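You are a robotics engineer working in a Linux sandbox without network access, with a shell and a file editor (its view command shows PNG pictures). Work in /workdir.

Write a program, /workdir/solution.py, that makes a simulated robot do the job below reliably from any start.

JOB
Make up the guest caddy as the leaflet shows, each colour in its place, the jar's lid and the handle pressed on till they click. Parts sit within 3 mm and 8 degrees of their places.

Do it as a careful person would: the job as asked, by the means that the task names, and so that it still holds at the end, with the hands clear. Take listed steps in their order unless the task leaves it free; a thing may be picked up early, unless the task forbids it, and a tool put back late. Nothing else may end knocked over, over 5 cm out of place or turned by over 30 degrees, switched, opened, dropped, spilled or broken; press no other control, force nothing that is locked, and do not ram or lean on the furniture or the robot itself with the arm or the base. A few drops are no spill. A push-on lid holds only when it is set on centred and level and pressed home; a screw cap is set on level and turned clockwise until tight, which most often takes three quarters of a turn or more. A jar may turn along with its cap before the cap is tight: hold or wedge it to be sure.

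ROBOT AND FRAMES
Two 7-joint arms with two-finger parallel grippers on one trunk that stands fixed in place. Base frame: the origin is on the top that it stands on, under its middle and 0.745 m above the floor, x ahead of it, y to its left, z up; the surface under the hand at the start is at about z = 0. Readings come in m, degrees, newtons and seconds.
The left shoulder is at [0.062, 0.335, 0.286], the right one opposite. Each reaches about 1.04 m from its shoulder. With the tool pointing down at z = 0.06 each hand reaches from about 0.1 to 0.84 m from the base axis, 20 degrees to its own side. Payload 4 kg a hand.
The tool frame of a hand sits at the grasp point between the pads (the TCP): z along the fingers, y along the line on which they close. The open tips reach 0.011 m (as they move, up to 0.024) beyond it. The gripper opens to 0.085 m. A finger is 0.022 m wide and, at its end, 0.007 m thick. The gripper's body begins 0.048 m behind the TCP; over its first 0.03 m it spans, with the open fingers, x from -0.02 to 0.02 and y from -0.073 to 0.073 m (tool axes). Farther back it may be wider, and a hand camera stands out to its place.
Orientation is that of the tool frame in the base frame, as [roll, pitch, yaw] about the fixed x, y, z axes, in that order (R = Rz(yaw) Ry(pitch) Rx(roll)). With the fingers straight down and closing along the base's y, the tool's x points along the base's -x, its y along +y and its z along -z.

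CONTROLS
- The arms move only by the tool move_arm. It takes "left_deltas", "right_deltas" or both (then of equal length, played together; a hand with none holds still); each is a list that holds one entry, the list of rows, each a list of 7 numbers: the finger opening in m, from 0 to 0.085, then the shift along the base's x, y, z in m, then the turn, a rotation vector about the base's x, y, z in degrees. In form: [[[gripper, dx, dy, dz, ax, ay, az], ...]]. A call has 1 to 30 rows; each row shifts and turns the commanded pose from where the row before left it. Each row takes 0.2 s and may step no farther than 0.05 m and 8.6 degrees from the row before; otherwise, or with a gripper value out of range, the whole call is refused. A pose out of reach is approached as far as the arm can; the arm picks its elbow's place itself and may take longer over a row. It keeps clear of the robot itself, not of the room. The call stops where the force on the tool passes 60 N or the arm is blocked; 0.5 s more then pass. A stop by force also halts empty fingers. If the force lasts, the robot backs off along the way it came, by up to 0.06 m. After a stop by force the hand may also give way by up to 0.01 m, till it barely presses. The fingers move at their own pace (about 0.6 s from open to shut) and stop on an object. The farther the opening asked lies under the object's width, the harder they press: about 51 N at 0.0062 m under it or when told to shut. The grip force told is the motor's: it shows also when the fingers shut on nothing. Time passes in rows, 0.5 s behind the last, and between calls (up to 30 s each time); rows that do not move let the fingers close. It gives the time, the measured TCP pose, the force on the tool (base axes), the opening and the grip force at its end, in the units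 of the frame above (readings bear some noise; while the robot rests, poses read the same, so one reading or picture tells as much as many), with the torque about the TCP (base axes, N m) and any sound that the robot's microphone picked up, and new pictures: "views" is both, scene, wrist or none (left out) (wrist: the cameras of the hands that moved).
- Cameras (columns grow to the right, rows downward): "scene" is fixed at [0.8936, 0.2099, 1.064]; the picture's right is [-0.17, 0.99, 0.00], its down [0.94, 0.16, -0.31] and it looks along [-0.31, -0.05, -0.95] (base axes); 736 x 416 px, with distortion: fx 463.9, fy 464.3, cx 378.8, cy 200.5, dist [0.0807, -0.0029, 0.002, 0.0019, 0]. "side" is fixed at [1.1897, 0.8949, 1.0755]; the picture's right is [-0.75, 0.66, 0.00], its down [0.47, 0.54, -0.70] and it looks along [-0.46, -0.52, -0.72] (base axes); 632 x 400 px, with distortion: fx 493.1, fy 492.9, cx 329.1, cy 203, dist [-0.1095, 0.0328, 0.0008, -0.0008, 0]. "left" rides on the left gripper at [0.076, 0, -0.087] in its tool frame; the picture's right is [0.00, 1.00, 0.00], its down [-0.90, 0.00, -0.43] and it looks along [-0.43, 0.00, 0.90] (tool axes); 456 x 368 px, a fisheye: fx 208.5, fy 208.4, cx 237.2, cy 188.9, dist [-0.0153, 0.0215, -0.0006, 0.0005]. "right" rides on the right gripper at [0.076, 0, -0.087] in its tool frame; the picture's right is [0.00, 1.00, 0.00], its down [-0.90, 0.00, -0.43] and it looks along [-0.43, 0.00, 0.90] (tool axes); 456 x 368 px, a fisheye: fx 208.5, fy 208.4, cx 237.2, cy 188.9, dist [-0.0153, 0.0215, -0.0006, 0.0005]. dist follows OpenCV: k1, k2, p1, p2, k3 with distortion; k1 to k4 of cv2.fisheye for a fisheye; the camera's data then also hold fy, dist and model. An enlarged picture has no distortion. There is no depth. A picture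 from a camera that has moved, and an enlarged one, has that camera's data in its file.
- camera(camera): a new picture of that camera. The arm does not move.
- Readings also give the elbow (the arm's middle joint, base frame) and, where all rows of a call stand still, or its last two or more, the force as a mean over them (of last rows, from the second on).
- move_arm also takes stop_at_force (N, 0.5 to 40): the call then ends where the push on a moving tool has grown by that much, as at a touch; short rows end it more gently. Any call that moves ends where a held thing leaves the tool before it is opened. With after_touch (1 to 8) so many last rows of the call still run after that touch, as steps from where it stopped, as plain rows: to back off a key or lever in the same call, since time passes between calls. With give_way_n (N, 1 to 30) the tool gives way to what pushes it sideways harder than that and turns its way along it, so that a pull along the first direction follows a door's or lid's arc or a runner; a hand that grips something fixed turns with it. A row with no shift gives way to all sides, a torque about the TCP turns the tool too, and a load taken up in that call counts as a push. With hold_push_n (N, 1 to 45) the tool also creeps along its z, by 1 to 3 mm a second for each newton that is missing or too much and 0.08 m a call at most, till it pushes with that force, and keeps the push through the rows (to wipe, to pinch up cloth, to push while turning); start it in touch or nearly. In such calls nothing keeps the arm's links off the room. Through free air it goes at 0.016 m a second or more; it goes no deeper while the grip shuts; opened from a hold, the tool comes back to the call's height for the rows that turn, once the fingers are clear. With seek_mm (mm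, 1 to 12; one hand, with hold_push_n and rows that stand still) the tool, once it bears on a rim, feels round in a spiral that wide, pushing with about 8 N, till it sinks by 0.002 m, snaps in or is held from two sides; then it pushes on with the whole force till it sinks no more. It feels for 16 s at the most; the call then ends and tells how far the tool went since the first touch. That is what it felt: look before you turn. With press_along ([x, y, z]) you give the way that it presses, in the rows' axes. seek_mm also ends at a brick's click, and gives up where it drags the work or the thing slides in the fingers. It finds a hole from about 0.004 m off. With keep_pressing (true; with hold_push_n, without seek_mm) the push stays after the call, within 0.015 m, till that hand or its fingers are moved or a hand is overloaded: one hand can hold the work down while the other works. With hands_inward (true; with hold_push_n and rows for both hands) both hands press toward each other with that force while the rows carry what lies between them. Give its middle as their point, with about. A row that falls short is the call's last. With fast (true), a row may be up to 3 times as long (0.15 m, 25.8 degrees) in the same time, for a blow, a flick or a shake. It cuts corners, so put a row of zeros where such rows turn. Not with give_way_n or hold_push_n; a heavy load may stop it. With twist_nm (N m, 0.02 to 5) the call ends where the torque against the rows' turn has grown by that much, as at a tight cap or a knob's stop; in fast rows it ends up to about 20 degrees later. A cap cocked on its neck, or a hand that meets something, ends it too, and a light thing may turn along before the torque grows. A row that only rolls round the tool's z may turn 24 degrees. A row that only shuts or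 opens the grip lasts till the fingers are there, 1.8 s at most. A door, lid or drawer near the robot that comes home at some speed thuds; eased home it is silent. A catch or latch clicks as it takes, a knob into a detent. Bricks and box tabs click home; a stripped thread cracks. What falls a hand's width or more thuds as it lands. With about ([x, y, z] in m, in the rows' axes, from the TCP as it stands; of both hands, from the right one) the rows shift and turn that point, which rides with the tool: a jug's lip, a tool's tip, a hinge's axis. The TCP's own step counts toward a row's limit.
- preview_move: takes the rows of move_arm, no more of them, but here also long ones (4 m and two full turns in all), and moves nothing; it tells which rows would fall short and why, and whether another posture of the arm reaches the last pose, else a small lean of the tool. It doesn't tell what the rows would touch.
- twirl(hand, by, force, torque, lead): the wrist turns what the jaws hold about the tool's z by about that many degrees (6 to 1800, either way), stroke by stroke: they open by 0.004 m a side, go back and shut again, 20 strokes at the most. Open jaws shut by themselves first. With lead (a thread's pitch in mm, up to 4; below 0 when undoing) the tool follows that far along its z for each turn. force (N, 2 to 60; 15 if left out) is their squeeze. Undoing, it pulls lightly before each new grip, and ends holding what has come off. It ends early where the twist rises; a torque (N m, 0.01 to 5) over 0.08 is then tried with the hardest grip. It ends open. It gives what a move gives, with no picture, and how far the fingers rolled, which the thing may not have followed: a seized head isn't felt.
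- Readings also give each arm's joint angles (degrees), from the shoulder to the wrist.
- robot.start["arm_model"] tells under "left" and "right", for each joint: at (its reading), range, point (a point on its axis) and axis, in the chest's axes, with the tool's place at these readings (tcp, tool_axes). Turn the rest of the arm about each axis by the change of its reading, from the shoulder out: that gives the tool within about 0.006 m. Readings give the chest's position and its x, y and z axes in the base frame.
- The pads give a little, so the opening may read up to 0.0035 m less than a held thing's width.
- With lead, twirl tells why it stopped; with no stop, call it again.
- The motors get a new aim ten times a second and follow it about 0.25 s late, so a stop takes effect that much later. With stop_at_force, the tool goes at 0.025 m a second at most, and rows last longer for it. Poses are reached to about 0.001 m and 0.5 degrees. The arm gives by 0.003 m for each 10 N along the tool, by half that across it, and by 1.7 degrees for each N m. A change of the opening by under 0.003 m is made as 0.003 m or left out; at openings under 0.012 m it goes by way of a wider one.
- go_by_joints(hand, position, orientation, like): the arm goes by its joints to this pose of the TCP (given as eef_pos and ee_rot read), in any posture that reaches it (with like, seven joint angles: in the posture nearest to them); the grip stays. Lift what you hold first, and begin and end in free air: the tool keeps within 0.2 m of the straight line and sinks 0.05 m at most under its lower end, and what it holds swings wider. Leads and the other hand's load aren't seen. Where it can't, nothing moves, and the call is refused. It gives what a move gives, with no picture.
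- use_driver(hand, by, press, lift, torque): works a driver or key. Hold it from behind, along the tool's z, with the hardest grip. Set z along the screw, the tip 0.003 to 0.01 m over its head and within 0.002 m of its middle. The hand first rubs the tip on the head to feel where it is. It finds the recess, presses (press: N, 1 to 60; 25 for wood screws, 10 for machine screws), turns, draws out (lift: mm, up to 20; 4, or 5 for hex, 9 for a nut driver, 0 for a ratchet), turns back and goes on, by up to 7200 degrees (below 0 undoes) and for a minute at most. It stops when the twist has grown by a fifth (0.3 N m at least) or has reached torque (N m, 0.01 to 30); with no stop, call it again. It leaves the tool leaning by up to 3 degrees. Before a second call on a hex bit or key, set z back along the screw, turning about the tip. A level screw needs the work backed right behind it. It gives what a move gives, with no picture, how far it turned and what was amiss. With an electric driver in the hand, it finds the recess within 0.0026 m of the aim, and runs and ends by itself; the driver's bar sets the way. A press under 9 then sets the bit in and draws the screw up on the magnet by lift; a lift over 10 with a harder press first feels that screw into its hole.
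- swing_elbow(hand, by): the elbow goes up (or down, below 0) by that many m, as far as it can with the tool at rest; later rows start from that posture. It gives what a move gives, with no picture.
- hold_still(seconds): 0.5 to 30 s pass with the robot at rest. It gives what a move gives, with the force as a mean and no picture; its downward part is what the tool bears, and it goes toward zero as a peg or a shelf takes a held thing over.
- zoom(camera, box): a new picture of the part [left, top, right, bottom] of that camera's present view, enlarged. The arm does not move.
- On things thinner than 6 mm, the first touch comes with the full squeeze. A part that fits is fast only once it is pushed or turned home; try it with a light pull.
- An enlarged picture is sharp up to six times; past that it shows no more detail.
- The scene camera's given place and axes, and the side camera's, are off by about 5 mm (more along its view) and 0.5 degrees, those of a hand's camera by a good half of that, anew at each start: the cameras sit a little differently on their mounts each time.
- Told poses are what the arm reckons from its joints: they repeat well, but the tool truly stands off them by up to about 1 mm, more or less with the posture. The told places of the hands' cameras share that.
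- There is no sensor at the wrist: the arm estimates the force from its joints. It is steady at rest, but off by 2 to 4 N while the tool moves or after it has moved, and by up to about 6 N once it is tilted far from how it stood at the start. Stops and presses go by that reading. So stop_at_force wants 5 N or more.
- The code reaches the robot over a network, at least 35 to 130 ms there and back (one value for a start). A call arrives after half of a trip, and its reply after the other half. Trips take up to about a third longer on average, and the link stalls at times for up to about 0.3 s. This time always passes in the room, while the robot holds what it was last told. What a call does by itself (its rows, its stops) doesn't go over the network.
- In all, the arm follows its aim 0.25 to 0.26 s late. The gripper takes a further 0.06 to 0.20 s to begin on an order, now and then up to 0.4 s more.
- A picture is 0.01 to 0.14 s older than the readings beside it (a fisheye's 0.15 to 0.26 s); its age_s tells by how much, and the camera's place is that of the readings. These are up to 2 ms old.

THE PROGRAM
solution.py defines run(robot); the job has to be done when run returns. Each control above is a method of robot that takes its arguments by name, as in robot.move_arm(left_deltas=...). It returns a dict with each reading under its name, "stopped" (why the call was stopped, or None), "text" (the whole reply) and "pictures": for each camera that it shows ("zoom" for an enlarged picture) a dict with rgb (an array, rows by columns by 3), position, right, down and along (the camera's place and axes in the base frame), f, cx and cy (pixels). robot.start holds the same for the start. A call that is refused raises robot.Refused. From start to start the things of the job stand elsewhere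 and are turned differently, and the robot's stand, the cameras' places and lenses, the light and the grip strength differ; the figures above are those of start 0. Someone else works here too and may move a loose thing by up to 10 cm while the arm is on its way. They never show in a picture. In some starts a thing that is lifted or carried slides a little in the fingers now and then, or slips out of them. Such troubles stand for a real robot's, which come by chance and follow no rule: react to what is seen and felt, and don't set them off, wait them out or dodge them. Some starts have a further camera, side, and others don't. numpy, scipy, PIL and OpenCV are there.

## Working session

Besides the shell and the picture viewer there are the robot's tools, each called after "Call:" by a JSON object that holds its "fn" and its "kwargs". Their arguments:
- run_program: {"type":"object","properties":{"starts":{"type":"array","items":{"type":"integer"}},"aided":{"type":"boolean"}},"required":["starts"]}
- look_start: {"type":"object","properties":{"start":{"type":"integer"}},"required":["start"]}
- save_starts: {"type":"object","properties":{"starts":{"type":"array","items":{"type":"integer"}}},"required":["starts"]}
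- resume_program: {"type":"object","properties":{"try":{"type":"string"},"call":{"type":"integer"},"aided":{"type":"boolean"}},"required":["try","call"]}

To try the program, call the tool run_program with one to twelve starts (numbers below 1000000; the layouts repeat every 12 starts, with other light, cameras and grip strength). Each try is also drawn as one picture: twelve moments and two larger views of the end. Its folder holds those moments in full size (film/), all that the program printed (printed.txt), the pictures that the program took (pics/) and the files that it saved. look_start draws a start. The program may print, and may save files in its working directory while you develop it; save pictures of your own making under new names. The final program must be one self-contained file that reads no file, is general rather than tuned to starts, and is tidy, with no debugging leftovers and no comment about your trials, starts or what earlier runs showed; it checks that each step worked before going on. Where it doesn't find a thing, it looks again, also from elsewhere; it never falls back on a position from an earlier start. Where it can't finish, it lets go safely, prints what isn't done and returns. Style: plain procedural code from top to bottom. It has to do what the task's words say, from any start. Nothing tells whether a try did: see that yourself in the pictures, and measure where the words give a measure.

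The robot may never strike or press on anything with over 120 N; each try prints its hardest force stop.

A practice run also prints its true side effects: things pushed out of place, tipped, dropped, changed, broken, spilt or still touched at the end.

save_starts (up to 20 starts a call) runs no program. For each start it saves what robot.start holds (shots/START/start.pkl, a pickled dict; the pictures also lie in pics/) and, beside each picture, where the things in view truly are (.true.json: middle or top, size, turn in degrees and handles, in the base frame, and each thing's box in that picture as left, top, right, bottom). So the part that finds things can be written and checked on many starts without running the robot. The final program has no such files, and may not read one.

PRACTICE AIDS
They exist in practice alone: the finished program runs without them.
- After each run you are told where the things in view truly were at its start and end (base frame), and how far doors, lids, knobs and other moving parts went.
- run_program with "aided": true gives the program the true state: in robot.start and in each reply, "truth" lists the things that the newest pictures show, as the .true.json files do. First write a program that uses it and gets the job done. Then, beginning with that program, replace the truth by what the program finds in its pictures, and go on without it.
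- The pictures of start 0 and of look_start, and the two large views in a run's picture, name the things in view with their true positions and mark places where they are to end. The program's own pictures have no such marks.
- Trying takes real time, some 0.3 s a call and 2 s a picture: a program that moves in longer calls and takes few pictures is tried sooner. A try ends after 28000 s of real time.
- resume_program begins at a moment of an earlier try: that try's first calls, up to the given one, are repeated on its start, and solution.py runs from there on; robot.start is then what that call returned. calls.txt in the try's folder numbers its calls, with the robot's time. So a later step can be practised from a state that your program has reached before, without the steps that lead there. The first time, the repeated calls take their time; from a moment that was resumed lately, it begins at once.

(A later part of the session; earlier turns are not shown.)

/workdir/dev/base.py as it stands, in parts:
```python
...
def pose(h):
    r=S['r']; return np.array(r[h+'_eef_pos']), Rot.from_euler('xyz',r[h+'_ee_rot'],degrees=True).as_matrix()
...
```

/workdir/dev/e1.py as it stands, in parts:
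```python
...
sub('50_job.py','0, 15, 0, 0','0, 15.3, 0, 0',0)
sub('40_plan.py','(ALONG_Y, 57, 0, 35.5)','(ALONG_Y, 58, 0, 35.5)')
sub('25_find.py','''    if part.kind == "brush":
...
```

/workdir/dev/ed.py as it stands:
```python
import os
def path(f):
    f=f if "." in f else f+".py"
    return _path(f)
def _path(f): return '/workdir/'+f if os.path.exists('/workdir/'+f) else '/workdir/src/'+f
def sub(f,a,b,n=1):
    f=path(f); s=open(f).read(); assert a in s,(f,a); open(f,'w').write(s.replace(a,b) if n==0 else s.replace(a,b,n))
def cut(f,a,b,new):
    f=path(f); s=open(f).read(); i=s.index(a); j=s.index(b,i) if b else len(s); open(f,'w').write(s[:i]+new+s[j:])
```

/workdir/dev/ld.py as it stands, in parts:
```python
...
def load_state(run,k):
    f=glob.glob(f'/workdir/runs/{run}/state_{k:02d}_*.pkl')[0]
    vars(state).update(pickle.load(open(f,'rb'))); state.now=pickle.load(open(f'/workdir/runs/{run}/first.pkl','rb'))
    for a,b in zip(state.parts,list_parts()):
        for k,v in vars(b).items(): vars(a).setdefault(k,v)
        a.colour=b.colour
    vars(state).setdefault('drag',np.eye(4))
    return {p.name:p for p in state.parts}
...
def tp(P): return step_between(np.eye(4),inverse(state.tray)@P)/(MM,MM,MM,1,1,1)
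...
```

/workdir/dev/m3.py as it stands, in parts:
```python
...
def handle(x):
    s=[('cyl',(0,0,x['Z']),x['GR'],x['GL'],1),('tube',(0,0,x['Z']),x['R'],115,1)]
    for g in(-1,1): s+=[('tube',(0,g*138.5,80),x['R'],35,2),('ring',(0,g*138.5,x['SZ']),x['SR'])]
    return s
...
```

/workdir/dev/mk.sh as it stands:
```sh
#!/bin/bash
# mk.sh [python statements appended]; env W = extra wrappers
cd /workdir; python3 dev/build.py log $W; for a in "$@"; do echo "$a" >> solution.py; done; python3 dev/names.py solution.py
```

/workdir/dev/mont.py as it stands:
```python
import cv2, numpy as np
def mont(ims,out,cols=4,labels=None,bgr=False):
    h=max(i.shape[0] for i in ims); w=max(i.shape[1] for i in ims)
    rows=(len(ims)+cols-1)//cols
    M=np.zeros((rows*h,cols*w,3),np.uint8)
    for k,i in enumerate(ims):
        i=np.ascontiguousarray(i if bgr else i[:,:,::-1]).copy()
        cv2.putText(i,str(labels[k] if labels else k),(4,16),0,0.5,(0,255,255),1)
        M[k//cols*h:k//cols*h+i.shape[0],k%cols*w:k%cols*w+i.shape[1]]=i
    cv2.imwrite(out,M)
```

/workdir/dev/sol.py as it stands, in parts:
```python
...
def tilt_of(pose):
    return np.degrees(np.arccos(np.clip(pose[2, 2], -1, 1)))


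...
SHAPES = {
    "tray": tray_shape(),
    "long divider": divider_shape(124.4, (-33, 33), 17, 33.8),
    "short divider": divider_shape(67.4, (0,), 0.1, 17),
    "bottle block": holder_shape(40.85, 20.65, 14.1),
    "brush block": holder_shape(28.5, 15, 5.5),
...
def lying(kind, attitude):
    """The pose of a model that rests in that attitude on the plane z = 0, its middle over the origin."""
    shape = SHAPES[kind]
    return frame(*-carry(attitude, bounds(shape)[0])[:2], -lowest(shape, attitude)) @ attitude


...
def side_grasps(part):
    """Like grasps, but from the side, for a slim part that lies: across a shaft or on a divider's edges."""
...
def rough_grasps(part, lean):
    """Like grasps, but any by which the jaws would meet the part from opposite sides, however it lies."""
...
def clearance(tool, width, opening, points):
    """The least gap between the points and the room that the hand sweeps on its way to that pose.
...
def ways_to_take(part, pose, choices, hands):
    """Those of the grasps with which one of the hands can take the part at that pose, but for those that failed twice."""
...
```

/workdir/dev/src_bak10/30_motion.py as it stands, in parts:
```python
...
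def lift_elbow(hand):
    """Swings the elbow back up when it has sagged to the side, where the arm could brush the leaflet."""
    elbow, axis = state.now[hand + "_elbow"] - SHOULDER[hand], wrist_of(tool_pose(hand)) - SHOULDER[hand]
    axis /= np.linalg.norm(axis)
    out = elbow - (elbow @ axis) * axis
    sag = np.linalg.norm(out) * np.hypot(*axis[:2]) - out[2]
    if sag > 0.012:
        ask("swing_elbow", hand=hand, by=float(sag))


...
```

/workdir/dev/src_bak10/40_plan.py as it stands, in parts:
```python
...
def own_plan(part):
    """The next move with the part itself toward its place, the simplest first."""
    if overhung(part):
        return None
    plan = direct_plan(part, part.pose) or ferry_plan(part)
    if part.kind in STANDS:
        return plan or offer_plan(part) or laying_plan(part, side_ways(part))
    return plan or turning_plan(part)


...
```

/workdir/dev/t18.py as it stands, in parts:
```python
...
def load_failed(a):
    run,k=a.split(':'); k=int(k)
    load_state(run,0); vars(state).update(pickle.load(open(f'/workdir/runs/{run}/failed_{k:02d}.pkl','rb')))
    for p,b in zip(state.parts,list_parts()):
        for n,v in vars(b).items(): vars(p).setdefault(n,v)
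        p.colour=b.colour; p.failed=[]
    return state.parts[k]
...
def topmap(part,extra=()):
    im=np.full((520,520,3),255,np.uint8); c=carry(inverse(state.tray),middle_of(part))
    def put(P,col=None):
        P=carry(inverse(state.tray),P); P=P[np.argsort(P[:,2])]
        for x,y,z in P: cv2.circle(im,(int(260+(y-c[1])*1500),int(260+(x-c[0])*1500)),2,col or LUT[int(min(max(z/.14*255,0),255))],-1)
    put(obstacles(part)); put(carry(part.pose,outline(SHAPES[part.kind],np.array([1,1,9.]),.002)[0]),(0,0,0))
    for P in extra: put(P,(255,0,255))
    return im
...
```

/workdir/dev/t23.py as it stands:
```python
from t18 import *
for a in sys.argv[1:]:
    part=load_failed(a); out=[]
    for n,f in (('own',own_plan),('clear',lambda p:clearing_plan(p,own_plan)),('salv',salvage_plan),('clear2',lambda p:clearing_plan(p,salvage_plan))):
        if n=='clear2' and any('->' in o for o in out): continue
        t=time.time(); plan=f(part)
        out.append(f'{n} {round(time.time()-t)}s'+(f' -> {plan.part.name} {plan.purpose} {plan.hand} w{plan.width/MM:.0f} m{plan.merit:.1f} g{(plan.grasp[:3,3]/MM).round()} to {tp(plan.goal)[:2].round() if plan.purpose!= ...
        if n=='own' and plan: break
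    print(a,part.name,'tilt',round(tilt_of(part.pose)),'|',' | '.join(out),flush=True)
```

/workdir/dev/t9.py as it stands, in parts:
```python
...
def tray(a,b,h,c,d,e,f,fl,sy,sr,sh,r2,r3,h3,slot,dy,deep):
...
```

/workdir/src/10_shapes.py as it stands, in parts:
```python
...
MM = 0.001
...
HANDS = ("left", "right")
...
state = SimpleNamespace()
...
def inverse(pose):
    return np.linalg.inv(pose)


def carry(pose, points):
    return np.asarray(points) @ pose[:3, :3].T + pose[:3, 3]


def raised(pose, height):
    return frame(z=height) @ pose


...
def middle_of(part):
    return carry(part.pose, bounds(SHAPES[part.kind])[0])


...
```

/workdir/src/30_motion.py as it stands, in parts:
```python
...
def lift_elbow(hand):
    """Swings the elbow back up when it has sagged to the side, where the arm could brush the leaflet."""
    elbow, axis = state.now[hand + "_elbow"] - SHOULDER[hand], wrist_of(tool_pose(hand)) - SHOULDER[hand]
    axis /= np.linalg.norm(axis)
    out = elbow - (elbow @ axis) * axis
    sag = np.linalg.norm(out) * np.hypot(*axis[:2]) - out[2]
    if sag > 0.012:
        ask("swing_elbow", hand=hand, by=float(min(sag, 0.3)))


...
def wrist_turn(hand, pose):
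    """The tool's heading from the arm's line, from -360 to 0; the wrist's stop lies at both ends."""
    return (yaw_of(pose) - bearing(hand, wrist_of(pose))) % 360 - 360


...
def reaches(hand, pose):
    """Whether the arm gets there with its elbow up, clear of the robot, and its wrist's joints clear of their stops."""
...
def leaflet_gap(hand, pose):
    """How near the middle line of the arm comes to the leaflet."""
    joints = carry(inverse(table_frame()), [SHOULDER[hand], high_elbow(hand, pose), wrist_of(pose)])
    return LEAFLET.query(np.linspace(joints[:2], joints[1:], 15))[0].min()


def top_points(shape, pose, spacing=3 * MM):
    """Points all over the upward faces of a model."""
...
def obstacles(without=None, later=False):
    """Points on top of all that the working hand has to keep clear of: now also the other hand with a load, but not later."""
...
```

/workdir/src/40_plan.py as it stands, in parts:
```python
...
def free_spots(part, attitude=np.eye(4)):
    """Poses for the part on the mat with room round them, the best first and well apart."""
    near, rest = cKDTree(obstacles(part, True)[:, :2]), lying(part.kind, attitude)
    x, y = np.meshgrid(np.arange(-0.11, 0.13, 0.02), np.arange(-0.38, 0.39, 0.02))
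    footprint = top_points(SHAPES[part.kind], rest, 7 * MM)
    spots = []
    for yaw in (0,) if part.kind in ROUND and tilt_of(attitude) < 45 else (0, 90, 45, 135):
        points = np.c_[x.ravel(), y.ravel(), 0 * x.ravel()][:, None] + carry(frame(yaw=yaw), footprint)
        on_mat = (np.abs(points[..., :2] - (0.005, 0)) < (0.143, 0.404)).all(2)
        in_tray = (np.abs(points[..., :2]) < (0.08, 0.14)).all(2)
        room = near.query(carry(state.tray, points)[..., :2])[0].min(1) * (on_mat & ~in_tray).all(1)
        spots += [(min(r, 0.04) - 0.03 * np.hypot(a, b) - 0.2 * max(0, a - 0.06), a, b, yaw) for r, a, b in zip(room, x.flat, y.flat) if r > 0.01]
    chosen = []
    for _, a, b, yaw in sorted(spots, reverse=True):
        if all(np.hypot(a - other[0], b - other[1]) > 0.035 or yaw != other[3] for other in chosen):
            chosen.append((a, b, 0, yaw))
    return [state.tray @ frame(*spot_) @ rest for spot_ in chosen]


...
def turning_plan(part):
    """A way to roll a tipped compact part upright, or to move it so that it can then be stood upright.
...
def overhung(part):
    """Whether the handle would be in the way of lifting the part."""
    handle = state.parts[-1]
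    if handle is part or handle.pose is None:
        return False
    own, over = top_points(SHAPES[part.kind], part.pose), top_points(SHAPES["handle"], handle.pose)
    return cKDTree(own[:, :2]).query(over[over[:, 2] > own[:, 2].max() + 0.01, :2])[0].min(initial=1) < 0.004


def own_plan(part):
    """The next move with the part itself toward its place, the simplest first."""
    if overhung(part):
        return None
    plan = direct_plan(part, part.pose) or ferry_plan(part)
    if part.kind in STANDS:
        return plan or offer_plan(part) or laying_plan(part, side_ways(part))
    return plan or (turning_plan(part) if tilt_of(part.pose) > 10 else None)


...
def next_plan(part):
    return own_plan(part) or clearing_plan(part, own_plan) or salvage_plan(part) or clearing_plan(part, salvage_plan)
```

```bash
cd /workdir/dev; python3 - <<'EOF'
from ed import *
sub('40_plan.py','''    return plan or turning_plan(part)
''','''    return plan or (turning_plan(part) if tilt_of(part.pose) > 10 else None)
''')
sub('30_motion.py','by=float(sag))','by=float(min(sag, 0.3)))')
EOF
cd ..; dev/mk.sh; cd dev; cat > t30.py <<'EOF'
from ld import *
P=load_state('041_start1039',13)
j=P['jar']; pl=next_plan(j); print(pl.part.name,pl.purpose,tp(pl.goal))
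EOF
python3 t30.py; sed -n '/^def reaches/,$p' ../src/30_motion.py | grep -v "^ *note("; python3 mont.py 2>&1 | head -3; ls ../runs/041_start1034/film ../runs/041_start1034/pics | tail -5
```

```text
handle rest [-122.75    0.67    0.09   -0.18   -0.04  179.8 ]
def reaches(hand, pose):
    """Whether the arm gets there with its elbow up, clear of the robot, and its wrist's joints clear of their stops."""
    if not 0.3 < stretch(hand, pose) < ARM_REACH or stretch(other_hand(hand), pose) < 0.25:
        return False
    elbow = high_elbow(hand, pose)
    x, y, z = (wrist_of(pose) - elbow) @ pose[:3, :3] / FOREARM
    return np.hypot(*elbow[:2]) > 0.16 and -0.38 < z < 0.97 and abs(np.arctan2(y, x)) < 160 * DEG


def leaflet_gap(hand, pose):
    """How near the middle line of the arm comes to the leaflet."""
    joints = carry(inverse(table_frame()), [SHOULDER[hand], high_elbow(hand, pose), wrist_of(pose)])
    return LEAFLET.query(np.linspace(joints[:2], joints[1:], 15))[0].min()


def top_points(shape, pose, spacing=3 * MM):
    """Points all over the upward faces of a model."""
    found = []
    for piece in filter(extent, shape):
        middle, half = extent(piece)
        k = np.abs(pose[2, :3]).argmax()
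        spans = [np.linspace(-h, h, int(2 * h / spacing) + 2) for h in half]
        spans[k] = half[k] * np.sign(pose[2, k])
        points = np.stack(np.meshgrid(*spans), -1).reshape(-1, 3)
        if piece[0] in ("rod", "drum") and piece[4] == k:
            flat = np.arange(3) != k
            points[:, flat] *= piece[2] / np.maximum(np.linalg.norm(points[:, flat], axis=1), piece[2])[:, None]
        found.append(middle + points)
    return carry(pose, np.vstack(found))


def frame_points(shape):
    """Points along the edges of the boxes round a model's pieces."""
    boxes = [("box", *extent(piece)) for piece in shape if extent(piece)]
    return outline(boxes, None, 0.012)[0]


def standing_models(without=None):
    """Model and pose of the tray and of every part that has been found and is not in a hand."""
    parts = [p for p in state.parts if p.pose is not None and p is not without and not p.hand]
    return [(SHAPES["tray"], state.tray)] + [(SHAPES[p.kind], p.pose) for p in parts]


def load_of(hand):
    return next((part for part in state.parts if part.hand == hand), None)


def obstacles(without=None, later=False):
    """Points on top of all that the working hand has to keep clear of: now also the other hand with a load, but not later."""
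    models = standing_models(without) + [(STANDS["tray"], state.tray)]
    models += [(STANDS[part.kind], part.stand) for part in state.parts if part.stand is not None]
    for part in state.parts:
        if part.hand not in (None, state.working) and not later:
            models.append((gripper_shape(part.width), part.pose @ inverse(part.in_hand)))
            models += [(SHAPES[part.kind], part.pose)] * (part is not without)
    leaflet = [carry(table_frame(), LEAFLET.data - (back, 0, 0)) for back in (0, 0.05, 0.1)]
    return np.vstack([top_points(*model) for model in models] + leaflet)


def route(hand, goal, grounds):
    """Poses from here to the goal, high enough for the hand and its load, which may slide, to clear the ground."""
    start, load = tool_pose(hand), load_of(hand)
    body = frame_points(gripper_shape(state.opening[hand]))
    if load:
        carried = carry(load.in_hand, frame_points(SHAPES[load.kind]))
        body = np.vstack([body, carried, carried - SLIDE * start[2, :3]])
    roll = state.now[hand + "_joint angles"][6]
    turn, told_turn = wrist_turn(hand, start), -180 - roll if hand == "left" else roll - 180
    turn += 360 * round((told_turn - turn) / 360)
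    spin = bearing(hand, wrist_of(goal)) + wrist_turn(hand, goal) - bearing(hand, wrist_of(start)) - turn
    rest = step_between(stepped(start, np.r_[0, 0, 0, 0, 0, spin]), goal)
    count = int(max(np.linalg.norm(rest[:2]) / 0.025, abs(spin) / 6, np.linalg.norm(rest[3:]) / 4)) + 2
    poses = [stepped(stepped(stepped(start, np.r_[0, 0, 0, 0, 0, spin]), rest * share),
                     np.r_[0, 0, 0, 0, 0, spin * (share - 1)]) for share in np.linspace(0, 1, count)]
    heights = []
    for pose in poses:
        points = carry(pose, body)
        cells = np.clip((points[:, :2] / 0.005 + 250).astype(int), 0, 499)
        heights.append(pose[2, 3] + (grounds[cells[:, 0], cells[:, 1]] - points[:, 2]).max() + 0.015)
    heights[0], heights[-1] = max(heights[0], start[2, 3]), max(heights[-1], goal[2, 3])
    heights = np.minimum(np.maximum.accumulate(heights), np.maximum.accumulate(heights[::-1])[::-1])
    return [raised(pose, height - pose[2, 3]) for pose, height in zip(poses, heights)] + [goal]


def ground_map():
    """Heights of all that stands on the table, in cells of 5 mm, spread by a safe margin."""
    grounds = np.full((500, 500), state.least_height, np.float32)
    points = obstacles()
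    cells = np.clip((points[:, :2] / 0.005 + 250).astype(int), 0, 499)
    np.maximum.at(grounds, tuple(cells.T), points[:, 2])
    return cv2.dilate(grounds, cv2.getStructuringElement(cv2.MORPH_ELLIPSE, (11, 11)))


def parking_pose(hand):
    side = np.sign(SHOULDER[hand][1])
    return pointing_down(0.38, side * 0.6, 0.36, side * 40 - 90)


def unwind(hand):
    """Lifts the hand high and parks it by the arm's joints, so that the arm has its plain posture whatever it had."""
    start, park = tool_pose(hand), raised(parking_pose(hand), 0.08)
    plain = [-40, 15, 0, 65, 0, 100, -90 * float(np.sign(SHOULDER[hand][1]))]
    for share in (0, 0.5, 1):
        follow(hand, [frame(*(park - start)[:3, 3] * (share, share, 1)) @ start])
        with suppress(state.robot.Refused):
            return ask("go_by_joints", hand=hand, position=park[:3, 3].tolist(), like=plain,
                       orientation=Rotation.from_matrix(park[:3, :3]).as_euler("xyz", degrees=True).tolist())


def at_pose(hand, goal, within):
    """Whether the tool is at a pose, to within so many mm and degrees."""
    return np.abs(step_between(tool_pose(hand), goal) / (MM, MM, MM, 1, 1, 1)).max() < within


def travel(hand, goal):
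    """Goes to the goal over all that is in the way, and higher after a stop. Ends early if the load is lost."""
    for extra in (0, 0.04, 0.08):
        stop = follow(hand, route(hand, goal, ground_map() + extra))
        if not stop and not extra and not at_pose(hand, goal, 12):
            unwind(hand)
        elif not stop or "left the tool" in stop:
            return
    raise Stuck("the arm is blocked")


def use(hand):
    """Makes this the working hand and gets the other one out of its way, unless that holds a part out to it."""
    if state.working not in (None, hand) and not load_of(state.working):
        travel(state.working, parking_pose(state.working))
    state.working = hand


def viewing_pose(hand, point, height, turn, ahead=0.03):
    """A pose from which the hand's camera sees the point, with the wrist turned that far."""
    pose = pointing_down(*point[:2], height, bearing(hand, point) + turn)
    pose = pose @ frame(-ahead)
    away = pose[:2, 3] - SHOULDER[hand][:2]
    limit = np.sqrt((ARM_REACH - 0.003) ** 2 - (height + HAND_LENGTH - SHOULDER[hand][2]) ** 2)
    pose[:2, 3] = SHOULDER[hand][:2] + away * np.clip(np.linalg.norm(away), 0.3, limit) / np.linalg.norm(away)
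    return pose


# ---------------------------------------------------------------- truing the cameras on the tray

def see_tray(camera, cover=()):
    """The tray's pose as a camera sees it, how well the model fits, and the view.

    One edge of a wall is easily taken for the other, so the fit is also tried a wall's thickness aside.
    """
    shape = SHAPES["tray"]
    view = look_at(camera, box_round(shape, state.tray, 0.03))
    pose = fit(shape, state.tray, [view], (28, 28, 12, 1, 1, 5), cover=cover)[0]
    fits = [fit(shape, pose @ frame(x, y), [view], (5, 5, 5, 0.6, 0.6, 1), cover=cover)
            for x, y in product((0, -0.009, 0.009), repeat=2)]
    return (*max(fits, key=lambda found: found[1]), view)


def true_hand_camera(hand):
    """Finds how the camera sits on the hand, and the tray's place, from looks at four headings."""
    shape = SHAPES["tray"]
    marks = np.array([(x, y, 0.03) for x in (-0.07, 0, 0.07) for y in (-0.13, 0, 0.13)])
    fits = []
    for turn, along in ((-45, 0.05), (-135, -0.05), (-225, 0.05), (-315, -0.05)):
        travel(hand, viewing_pose(hand, carry(state.tray, (0, along, 0)), 0.21, turn))
        pause(hand)
        fits.append(see_tray(hand))
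        if fits[-1][1] > SEEN:
            state.tray = frame(*fits[-1][0][:2, 3], MAT_Z, yaw_of(fits[-1][0]))
    views = [view for _, _, view in fits]
    for doubt in ((4, 4, 3, 0.6, 0.6, 0.8), (2, 2, 2, 0.5, 0.5, 0.5), (1, 1, 1, 0.3, 0.3, 0.3)):
        least = max(SEEN, max(support for _, support, _ in fits) - 0.13)
        sights = [(view, project(view.lens, view.pose, carry(pose, marks))) for pose, support, view in fits if support > least]
        if len(sights) < 3:
            return False

        def misses(guess):
            points = carry(state.tray @ frame(guess[6], guess[7], 0, guess[8]), marks)
            pixels = [project(view.lens, view.told @ twist(guess[:6]), points) - seen for view, seen in sights]
            return np.r_[np.ravel(pixels), guess[:3] / (5 * MM), guess[3:6] / (0.5 * DEG)]

        guess = least_squares(misses, np.zeros(9), loss="soft_l1", f_scale=0.5).x
        state.mount[hand], state.tray = twist(guess[:6]), state.tray @ frame(guess[6], guess[7], 0, guess[8])
        for view in views:
            view.pose = view.told @ state.mount[hand]
        fits = [(*fit(shape, state.tray, [view], doubt), view) for view in views]
    for view in views:
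        note_mat_colour(view)
    return np.abs(guess[3:6]).max() < 1.3 * DEG


def true_fixed_camera(camera):
    seen, support, view = see_tray(camera)
    if support > SEEN:
        view.pose = state.tray @ inverse(seen) @ view.pose
        state.mount[camera] = inverse(view.told) @ view.pose
        note_mat_colour(view)
    return support > SEEN
133_zoom.png
138_zoom.json
138_zoom.png
143_zoom.json
143_zoom.png
```

```bash
cd /workdir/dev; cat > t31.py <<'EOF'
from t18 import *
ims=[]
for a in sys.argv[1:]:
    part=load_failed(a); print(a,tp(part.pose),'tilt',tilt_of(part.pose),'mid',carry(inverse(state.tray),middle_of(part))/MM)
    ims.append(topmap(part))
    pts=obstacles(part)
    for hand in HANDS:
        r=[]
        for g,w,rank in side_grasps(part):
            t=part.pose@g
            if t[2,2]>-.6: continue
            r.append((int(abs(wrist_turn(hand,t)+180)<=160),int(reaches(hand,t) and reaches(hand,raised(t,.06))),round(float(clearance(t,w,w+6*MM,pts)/MM),1),round(float(leaflet_gap(hand,t)/MM))))
        print(hand,r)
    t=time.time(); ch=[c for lean in (0,20,40) for c in rough_grasps(part,lean)]; W=ways_to_take(part,part.pose,ch,HANDS); print('rough',len(ch),len(W),round(time.time()-t))
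cv2.imwrite('a.png',np.hstack(ims)[:,:,::-1])
EOF
python3 t31.py 041_start1034:0 041_start1038:0 041_start1036:1; grep -n "^STANDS" -A12 ../src/10_shapes.py; grep -n "def gripper_shape" -A22 ../src/10_shapes.py; grep -n "def tip_of" -A5 ../src/*.py
```

```text
041_start1034:0 [109.63  -1.39   2.38   0.14 -71.68   0.1 ] tilt 71.67705229352192 mid [93.49 -1.43  7.73]
left [(1, 1, -38.3, 68), (1, 1, -10.9, 68), (1, 1, -38.3, 68), (1, 1, -10.9, 68), (1, 0, -37.5, 54), (1, 0, -10.2, 54), (1, 0, -37.5, 54), (1, 0, -10.2, 54), (1, 1, -38.2, 68), (1, 1, -10.9, 69), (1, 1, -38.2, 68), (1, 1, -10.9, 69), (1, 0, -37.6, 57), (1, 0, -10.2, 57), (1, 0, -37.6, 57), (1, 0, -10.2, 57), (1, 1, -38.2, 68), (1, 1, -10.8, 69), (1, 1, -38.2, 68), (1, 1, -10.8, 69), (1, 0, -37.6, 59), (1, 0, -10.3, 59), (1, 0, -37.6, 59), (1, 0, -10.3, 59)]
right [(1, 1, -38.3, 339), (1, 1, -10.9, 339), (1, 1, -38.3, 339), (1, 1, -10.9, 339), (1, 1, -37.5, 315), (1, 1, -10.2, 315), (0, 1, -37.5, 315), (0, 1, -10.2, 315), (1, 1, -38.2, 338), (1, 1, -10.9, 338), (1, 1, -38.2, 338), (1, 1, -10.9, 338), (1, 1, -37.6, 318), (1, 1, -10.2, 319), (0, 1, -37.6, 318), (0, 1, -10.2, 319), (1, 1, -38.2, 337), (1, 1, -10.8, 337), (1, 1, -38.2, 337), (1, 1, -10.8, 337), (1, 1, -37.6, 320), (1, 1, -10.3, 321), (0, 1, -37.6, 320), (0, 1, -10.3, 321)]
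rough 22 0 0
041_start1038:0 [ 80.09  -1.26  10.98 140.64   0.23 112.05] tilt 102.90783629270207 mid [96.66 -1.27  7.18]
left [(1, 1, -32.7, 75), (1, 1, -4.7, 76), (1, 1, -32.7, 75), (1, 1, -4.7, 76), (1, 1, -29.5, 87), (1, 1, -3.6, 88), (1, 1, -29.5, 87), (1, 1, -3.6, 88), (1, 1, -32.5, 77), (1, 1, -4.4, 78), (1, 1, -32.5, 77), (1, 1, -4.4, 78), (1, 1, -29.7, 87), (1, 1, -3.7, 88), (1, 1, -29.7, 87), (1, 1, -3.7, 88), (1, 1, -32.2, 79), (1, 1, -4.1, 80), (1, 1, -32.2, 79), (1, 1, -4.1, 80), (1, 1, -30.0, 87), (1, 1, -2.5, 88), (1, 1, -30.0, 87), (1, 1, -2.5, 88)]
right [(0, 0, -32.7, 312), (0, 0, -4.7, 312), (1, 1, -32.7, 312), (1, 1, -4.7, 312), (1, 1, -29.5, 338), (1, 1, -3.6, 338), (1, 1, -29.5, 338), (1, 1, -3.6, 338), (0, 0, -32.5, 315), (0, 0, -4.4, 316), (1, 1, -32.5, 315), (1, 1, -4.4, 316), (1, 1, -29.7, 336), (1, 1, -3.7, 337), (1, 1, -29.7, 336), (1, 1, -3.7, 337), (0, 1, -32.2, 318), (0, 1, -4.1, 318), (1, 1, -32.2, 318), (1, 1, -4.1, 318), (1, 1, -30.0, 335), (1, 1, -2.5, 336), (1, 1, -30.0, 335), (1, 1, -2.5, 336)]
rough 28 0 0
041_start1036:1 [-127.16  -40.22    3.23  127.13   -0.01  127.19] tilt 89.9706280254183 mid [-110.16  -40.26    3.24]
left [(1, 1, -24.1, 158), (1, 1, 0.0, 160), (1, 1, -24.1, 158), (1, 1, 0.0, 160), (1, 1, -23.4, 156), (1, 1, 0.3, 159), (1, 1, -23.4, 156), (1, 1, 0.3, 159), (1, 1, -24.1, 158), (1, 1, 0.1, 160), (1, 1, -24.1, 158), (1, 1, 0.1, 160), (1, 1, -23.5, 156), (1, 1, 0.3, 159), (1, 1, -23.5, 156), (1, 1, 0.3, 159), (1, 1, -24.0, 158), (1, 1, 0.1, 160), (1, 1, -24.0, 158), (1, 1, 0.1, 160), (1, 1, -23.5, 157), (1, 1, 0.2, 159), (1, 1, -23.5, 157), (1, 1, 0.2, 159)]
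right [(1, 1, -24.1, 124), (1, 1, 0.0, 128), (1, 1, -24.1, 124), (1, 1, 0.0, 128), (1, 1, -23.4, 146), (1, 1, 0.3, 149), (1, 1, -23.4, 146), (1, 1, 0.3, 149), (1, 1, -24.1, 128), (1, 1, 0.1, 132), (1, 1, -24.1, 128), (1, 1, 0.1, 132), (1, 1, -23.5, 145), (1, 1, 0.3, 148), (1, 1, -23.5, 145), (1, 1, 0.3, 148), (1, 1, -24.0, 130), (1, 1, 0.1, 134), (1, 1, -24.0, 130), (1, 1, 0.1, 134), (1, 1, -23.5, 144), (1, 1, 0.2, 147), (1, 1, -23.5, 144), (1, 1, 0.2, 147)]
rough 14 0 0
182:STANDS = {
183-    "tray": [block((a * 70, b * 126, 6), (12, 14, 6)) for a in (-1, 1) for b in (-1, 1)],
184-    "long divider": [block((0, s * 92, 6), (9.5, 7, 6)) for s in (-1, 1)],
185-    "short divider": [block((0, s * 47, 6), (9.5, 7, 6)) for s in (-1, 1)],
186-    "brush": [rod((0, 0, 15), 11, 15)],
187-    "handle": [rod((0, s * 137.5, 13), 10, 13) for s in (-1, 1)],
188-}
189-
190-
191-# Points on the slope behind the mat that the leaflet stays behind, in the tray's frame.
192-LEAFLET = cKDTree([(-0.157 - 0.11 * rise, y, 0.3 * rise - MAT_Z)
193-                   for rise in np.linspace(0, 1, 60) for y in np.linspace(-0.3, 0.3, 75)])
194-
202:def gripper_shape(opening):
203-    """Boxes round the fingers, knuckles, body, camera and wrist, in the tool's frame."""
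204-    pad, tip = opening / MM / 2, tip_of(opening) / MM
205-    spans = [(-20, 20, -65, 65, -90, -52), (-40, 40, -40, 40, -150, -63),
206-             (40, 100, -24, 24, -125, -72), (-48, 48, -48, 48, -320, -130)]
207-    for low, high, depth, x in ((0, 13, 7.5, 11), (13, 24, 11, 11), (24, 38, 17, 14), (38, 62, 32, 20)):
208-        inner = pad + (3 if low >= 38 else 0)
209-        spans += [(-x, x, *sorted((s * inner, s * (pad + depth))), tip - high, tip - low) for s in (-1, 1)]
210-    spans = np.array(spans, float)
211-    return [block((s[::2] + s[1::2]) / 2, (s[1::2] - s[::2]) / 2, False) for s in spans]
212-
213-
214-def extent(piece):
215-    """Middle and half sizes of the box round a solid piece of a model; None for a mere edge."""
216-    if piece[0] in ("box", "mass"):
217-        return piece[1], piece[2]
218-    if piece[0] in ("rod", "drum"):
219-        return piece[1], np.where(np.arange(3) == piece[4], piece[3], piece[2])
220-    return None
221-
222-
223-CORNERS = np.array([(a, b, c) for a in (-1, 1) for b in (-1, 1) for c in (-1, 1)])
224-
../src/10_shapes.py:196:def tip_of(opening):
../src/10_shapes.py-197-    """How far the finger tips reach beyond the TCP: they swing on an arc."""
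../src/10_shapes.py-198-    return np.sqrt(0.0575 ** 2 - (0.037 - (0.0854 - opening) / 2) ** 2) - 0.033
../src/10_shapes.py-199-
../src/10_shapes.py-200-
../src/10_shapes.py-201-@cache
```

View /workdir/dev/a.png

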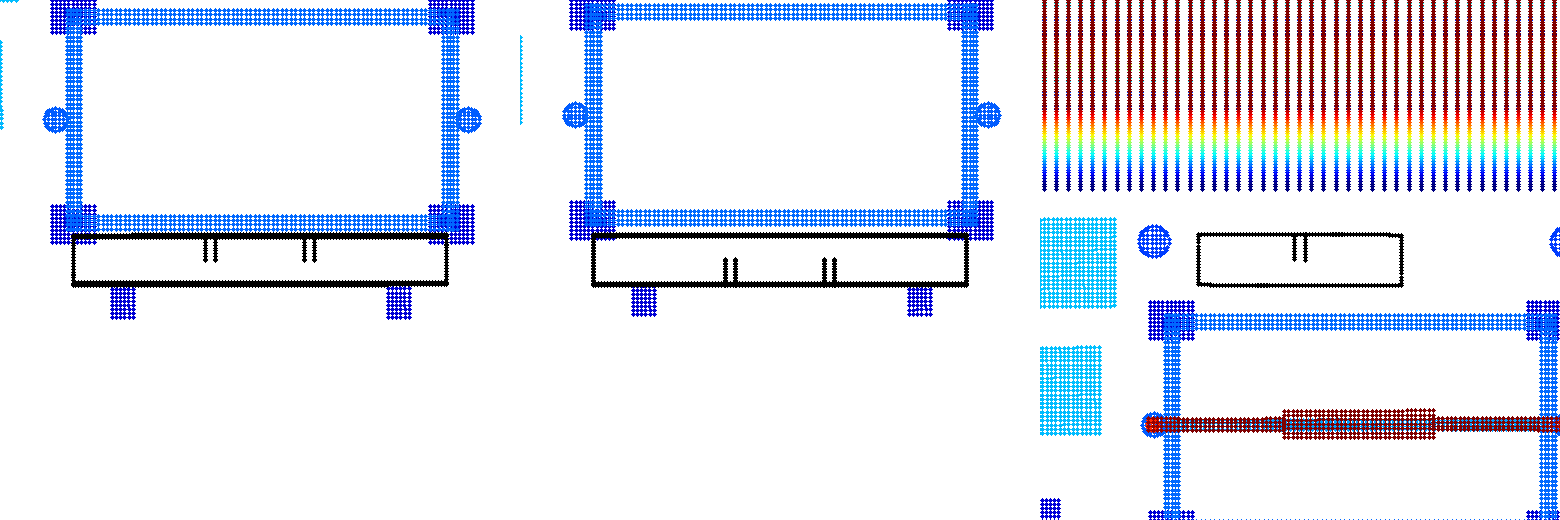

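```bash
cd /workdir/dev; python3 - <<'EOF'
from ed import *
sub('40_plan.py','''    near, rest = cKDTree(obstacles(part, True)[:, :2]), lying(part.kind, attitude)
''','''    handle = state.parts[-1]
    kept_free = [] if handle.stand is None else [top_points(SHAPES["handle"], handle.stand)]
    near, rest = cKDTree(np.vstack([obstacles(part, True), *kept_free])[:, :2]), lying(part.kind, attitude)
''')
EOF
cd ..; dev/mk.sh; cd dev; L=$(ls ../runs/*/failed_*.pkl | sed 's#../runs/##; s#/failed_0\?#:#; s#.pkl##'); echo $L | wc -w; echo $L | tr ' ' '\n' | xargs -P2 -n3 timeout 560 python3 t23.py 2>&1 | cut -c1-170
```

```text
33
029_start1010:12 red toothbrush tilt 90 | own 1s -> red toothbrush offer right w10 m9.9 g[ 5. 18. 54.] to 
029_start1014:3 left bottle block tilt 46 | own 0s | clear 3s -> handle place left w18 m15.7 g[ -2.   0. 133.] to [-0. -0.] | salv 0s
029_start1014:5 toothbrush block tilt 0 | own 0s -> toothbrush block rest left w58 m5.5 g[ 5. -0. 54.] to [-30. 220.]
029_start1014:6 soap dish tilt 0 | own 0s -> soap dish place left w58 m14.3 g[-0. -0. 42.] to [ 34. -78.]
029_start1014:9 blue bottle tilt 0 | own 1s -> blue bottle place left w27 m15.1 g[ 0. -0. 61.] to [-33.  58.]
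029_start1010:18 handle tilt 90 | own 0s | clear 0s | salv 3s | clear2 3s
029_start1011:11 teal toothbrush tilt 86 | own 0s | clear 1s -> handle place left w18 m15.7 g[ -2.  -0. 133.] to [0. 0.] | salv 0s
029_start1015:13 jar tilt 92 | own 0s | clear 0s | salv 2s | clear2 2s
029_start1015:18 handle tilt 100 | own 0s | clear 0s | salv 4s -> handle salvage left w8 m0.0 g[  20. -130.   87.] to [   8. -386.]
034_start1020:6 soap dish tilt 1 | own 0s -> soap dish place left w82 m12.8 g[-0.  0. 34.] to [ 34. -79.]
034_start1020:8 yellow bottle tilt 57 | own 1s -> yellow bottle rest left w22 m13.2 g[ -0. -12.  95.] to [ -10. -320.]
029_start1016:13 jar tilt 102 | own 0s | clear 0s | salv 3s | clear2 3s
034_start1020:13 jar tilt 54 | own 1s -> jar rest right w56 m15.0 g[-3. -4. 51.] to [ -30. -320.]
029_start1017:1 left short divider tilt 122 | own 0s | clear 0s | salv 1s -> left short divider salvage left w15 m4.9 g[-20.  13.  -5.] to [  -5. -295.]
034_start1019:18 handle tilt 165 | own 0s | clear 0s | salv 6s -> handle salvage left w8 m8.8 g[  -7. -140.  -14.] to [  11. -263.]
034_start1022:12 red toothbrush tilt 104 | own 0s | clear 2s -> handle place left w18 m15.7 g[ -2.   0. 133.] to [0. 0.] | salv 0s
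034_start1022:16 orange carton tilt 90 | own 1s -> orange carton rest right w55 m14.7 g[ -0. -12.  35.] to [ -65. -220.]
034_start1023:14 soap tilt 0 | own 0s -> soap place left w40 m14.7 g[-0. -0. 32.] to [ 34. -78.]
034_start1024:12 red toothbrush tilt 90 | own 1s | clear 9s -> jar rest left w56 m15.8 g[ 0.  0. 52.] to [ -30. -220.] | salv 2s -> red toothbrush salvage left w14 m9.5 g
Traceback (most recent call last):
  File "/workdir/dev/t23.py", line 6, in <module>
    t=time.time(); plan=f(part)
                        ~^^^^^^
  File "/workdir/dev/sol.py", line 1640, in own_plan
    if overhung(part):
       ~~~~~~~~^^^^^^
  File "/workdir/dev/sol.py", line 1634, in overhung
    own, over = top_points(SHAPES[part.kind], part.pose), top_points(SHAPES["handle"], handle.pose)
                ~~~~~~~~~~^^^^^^^^^^^^^^^^^^^^^^^^^^^^^^
  File "/workdir/dev/sol.py", line 1069, in top_points
    k = np.abs(pose[2, :3]).argmax()
               ~~~~^^^^^^^
TypeError: 'NoneType' object is not subscriptable
035_start1026:1 left short divider tilt 0 | own 0s -> left short divider place left w6 m15.8 g[ -0. -19.  37.] to [ -0. -33.]
034_start1020:18 handle tilt 111 | own 4s | clear 3s | salv 8s | clear2 7s
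035_start1027:4 right bottle block tilt 90 | own 1s -> right bottle block rest left w82 m13.3 g[-11.   0.  17.] to [ 143. -200.]
035_start1030:11 teal toothbrush tilt 90 | own 0s -> teal toothbrush offer right w10 m9.9 g[-3. 21. 62.] to 
041_start1034:0 long divider tilt 72 | own 0s | clear 0s | salv 0s | clear2 0s
041_start1036:1 left short divider tilt 90 | own 0s | clear 0s | salv 0s | clear2 0s
041_start1038:0 long divider tilt 103 | own 0s | clear 0s | salv 0s | clear2 0s
034_start1021:11 teal toothbrush tilt 66 | own 1s | clear 2s | salv 3s -> teal toothbrush salvage left w9 m9.7 g[ 28.   0. 111.] to [  -5. -195.]
034_start1022:11 teal toothbrush tilt 90 | own 0s | clear 1s -> handle place left w18 m15.7 g[ -2.   0. 133.] to [0. 0.] | salv 0s
041_start1039:13 jar tilt 0 | own 109s | clear 3s -> handle rest left w18 m10.5 g[  3.   0. 139.] to [-123.    1.] | salv 6s -> jar salvage left w56 m12.7 g[ 0.  0. 37.] 
041_start1039:14 soap tilt 0 | own 21s | clear 0s -> handle rest left w18 m10.0 g[  3.   0. 139.] to [-123.    1.] | salv 24s -> soap salvage right w40 m12.8 g[ 0. -0. 25
041_start1039:16 orange carton tilt 0 | own 12s | clear 0s -> handle rest left w18 m10.0 g[  3.   0. 139.] to [-123.    1.] | salv 0s
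```

```bash
cd /workdir/dev; cat > t32.py <<'EOF'
from t18 import *
ims=[]
for a in sys.argv[1:]:
    part=load_failed(a); print(a,tp(part.pose),'tilt',round(tilt_of(part.pose)),'mid',carry(inverse(state.tray),middle_of(part))/MM, 'tray',state.tray[:2,3])
    ims.append(cv2.resize(topmap(part),(400,400),interpolation=cv2.INTER_AREA))
cv2.imwrite('a.png',np.hstack(ims)[:,:,::-1])
EOF
python3 t32.py 029_start1015:13 029_start1016:13 029_start1010:18 034_start1020:18; grep -n "def ground_under" -A8 ../src/*.py | cut -d- -f3-; grep -n "def find_again" -A45 ../src/45_look.py | grep -v "note(\|dump("; grep -n "def look_after" -A26 ../src/45_look.py | grep -v "note(\|dump("
```

```text
029_start1015:13 [-288.02  132.93   64.27  -39.2    85.62  -35.67] tilt 92 mid [-258.7   133.68   63.19] tray [0.54 0.21]
029_start1016:13 [-236.39   78.57   25.64   33.04   98.79   32.18] tilt 102 mid [-207.77   80.57   19.46] tray [0.55 0.21]
029_start1010:18 [-303.52   -9.53    0.22   -3.23   89.66    3.66] tilt 90 mid [-236.46   -4.38    0.57] tray [0.46 0.05]
034_start1020:18 [-155.25    4.27  150.42  144.38    2.11   99.8 ] tilt 111 mid [-92.38   0.88 126.79] tray [0.54 0.21]
../src/25_find.py:108:def ground_under(point):
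    x, y, _ = carry(inverse(state.tray), point)
    if abs(x) < 0.064 and abs(y) < 0.121:
        return MAT_Z + (FLOOR - 1) * MM
    return MAT_Z if -0.143 < x < 0.154 and abs(y) < 0.409 else 0.0


def table_frame():
    """The tray's frame as it was before any dragging of the mat."""
84:def find_again(part):
85-    """Looks for a part that is not where it was: nearby first, then all over, from one camera after another."""
86-    mark, pose = (0.0, None) if part.pose is None else look_round(part, middle_of(part))
87-    if mark < 0.7:
88-        use(None)
89-        far_mark, far_pose = search(part, far_views(*TABLE), *TABLE)
90-        if far_mark > SURE and tilt_of(far_pose) < 10:
91-            mark, pose = far_mark, far_pose
92-        elif far_mark > 0.45:
93-            mark, pose = best_of([(mark, pose), look_round(part, carry(far_pose, bounds(SHAPES[part.kind])[0]))])
94-    for x, y in ((x, y) for y in (0.36, 0.18, 0, -0.18, -0.36) for x in (-0.09, 0.08)):
95-        if mark < SEEN:
96-            mark, pose = look_round(part, carry(state.tray, (x, y, 0)))
97-    part.pose, part.sure = pose if mark > SEEN else None, True
98-    if mark > SEEN and "divider" in part.kind and tilt_of(pose) < 30:
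99-        use(nearer_hand(middle_of(part)))
100-        look_after(part)
102-
103-
104-def notice_moves(without):
105-    """Follows up the loose parts that someone has moved. Returns whether there were any."""
106-    hand, moved = state.working, False
107-    cameras = [far_views(*TABLE), [look(hand)]]
108-    for part in state.parts:
109-        if part is without or part.done or part.pose is None or part.stand is not None:
110-            continue
111-        corners = box_round(SHAPES[part.kind], part.pose, -0.004)
112-        seeing = [views for views in cameras if np.any([in_sight(view, corners) for view in views], 0).mean() > 0.7]
113-        if not seeing or any(judge(part, part.pose, views, (4, 4, 2, 0, 0, 3))[0] > 0.7 for views in seeing):
114-            continue
115-        middle = carry(inverse(state.tray), middle_of(part))[:2]
116-        mark, pose = best_of(search(part, views, middle - 0.12, middle + 0.12, [np.eye(4)]) for views in cameras)
118-        if mark > 0.72 and np.abs(box_round(SHAPES[part.kind], pose, 0).mean(0) - corners.mean(0)).max() > 0.005:
119-            part.pose, moved = pose, True
120-    return moved
121-
122-
123-def measure_in_hand(part):
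124-    """Measures how the part sits between the pads, where it may have slid, rolled or swung. Returns by how many degrees."""
125-    hand, shape = part.hand, SHAPES[part.kind]
126-    tool = tool_pose(hand)
127-    pivot, cover, before = tool @ frame(z=tip_of(part.width) - 0.009), models_near(tool, part), tool @ part.in_hand
128-    view, roll, rolls = look_at(hand, box_round(shape, before, 0.012)), 1.8, (0,)
129-    if part.kind == "handle":
32:def look_after(part, *doubts):
33-    """Measures a part that the hand has just left. It looks across a divider, whose height and slope don't show edge on."""
34-    hand, point = state.working, middle_of(part)
35-    if "divider" not in part.kind or tilt_of(part.pose) > 30:
36-        return look_closely(part, *doubts)
37-    turns = (yaw_of(part.pose) - bearing(hand, point) + 90) % 180 - np.array([450, 270, 90])
38-    turn = min(turns[(turns > -325) & (turns < -35)], key=lambda turn: abs(turn - wrist_turn(hand, tool_pose(hand))))
39-    travel(hand, viewing_pose(hand, point, 0.11, turn, 0))
40-    pause(hand)
41-    shape, cover = SHAPES[part.kind], models_near(part.pose, part)
42-    view = look_at(hand, box_round(shape, part.pose, 0.016))
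43-    sunk = raised(part.pose, ground_under(point) - lowest(shape, part.pose))
44-    fits = [fit(shape, pose, [view], doubt, pose @ frame(z=0.017), cover) for pose in (part.pose, sunk, raised(sunk, 0.016))
45-            for doubt in ((1.5, 1.5, 2, 1, 1, 1), (3, 4, 12, 7, 1.5, 2))]
46-    pose, support = max(fits, key=lambda found: found[1] - 10 * np.linalg.norm((found[0] - part.pose)[:3, 3]))
47-    part.pose, part.sure = (pose, True) if support > 0.7 else (part.pose, False)
48-    return part.sure
49-
50-
51-def nearer_hand(point):
52-    return min(HANDS, key=lambda hand: np.linalg.norm(point - SHOULDER[hand]) - 0.15 * (hand == state.working))
53-
54-
55-def look_round(part, point):
56-    """Searches for the part near a point: from above, and unless it plainly stands there, from three sides.
57-
58-    Returns a mark and the likeliest pose.
```

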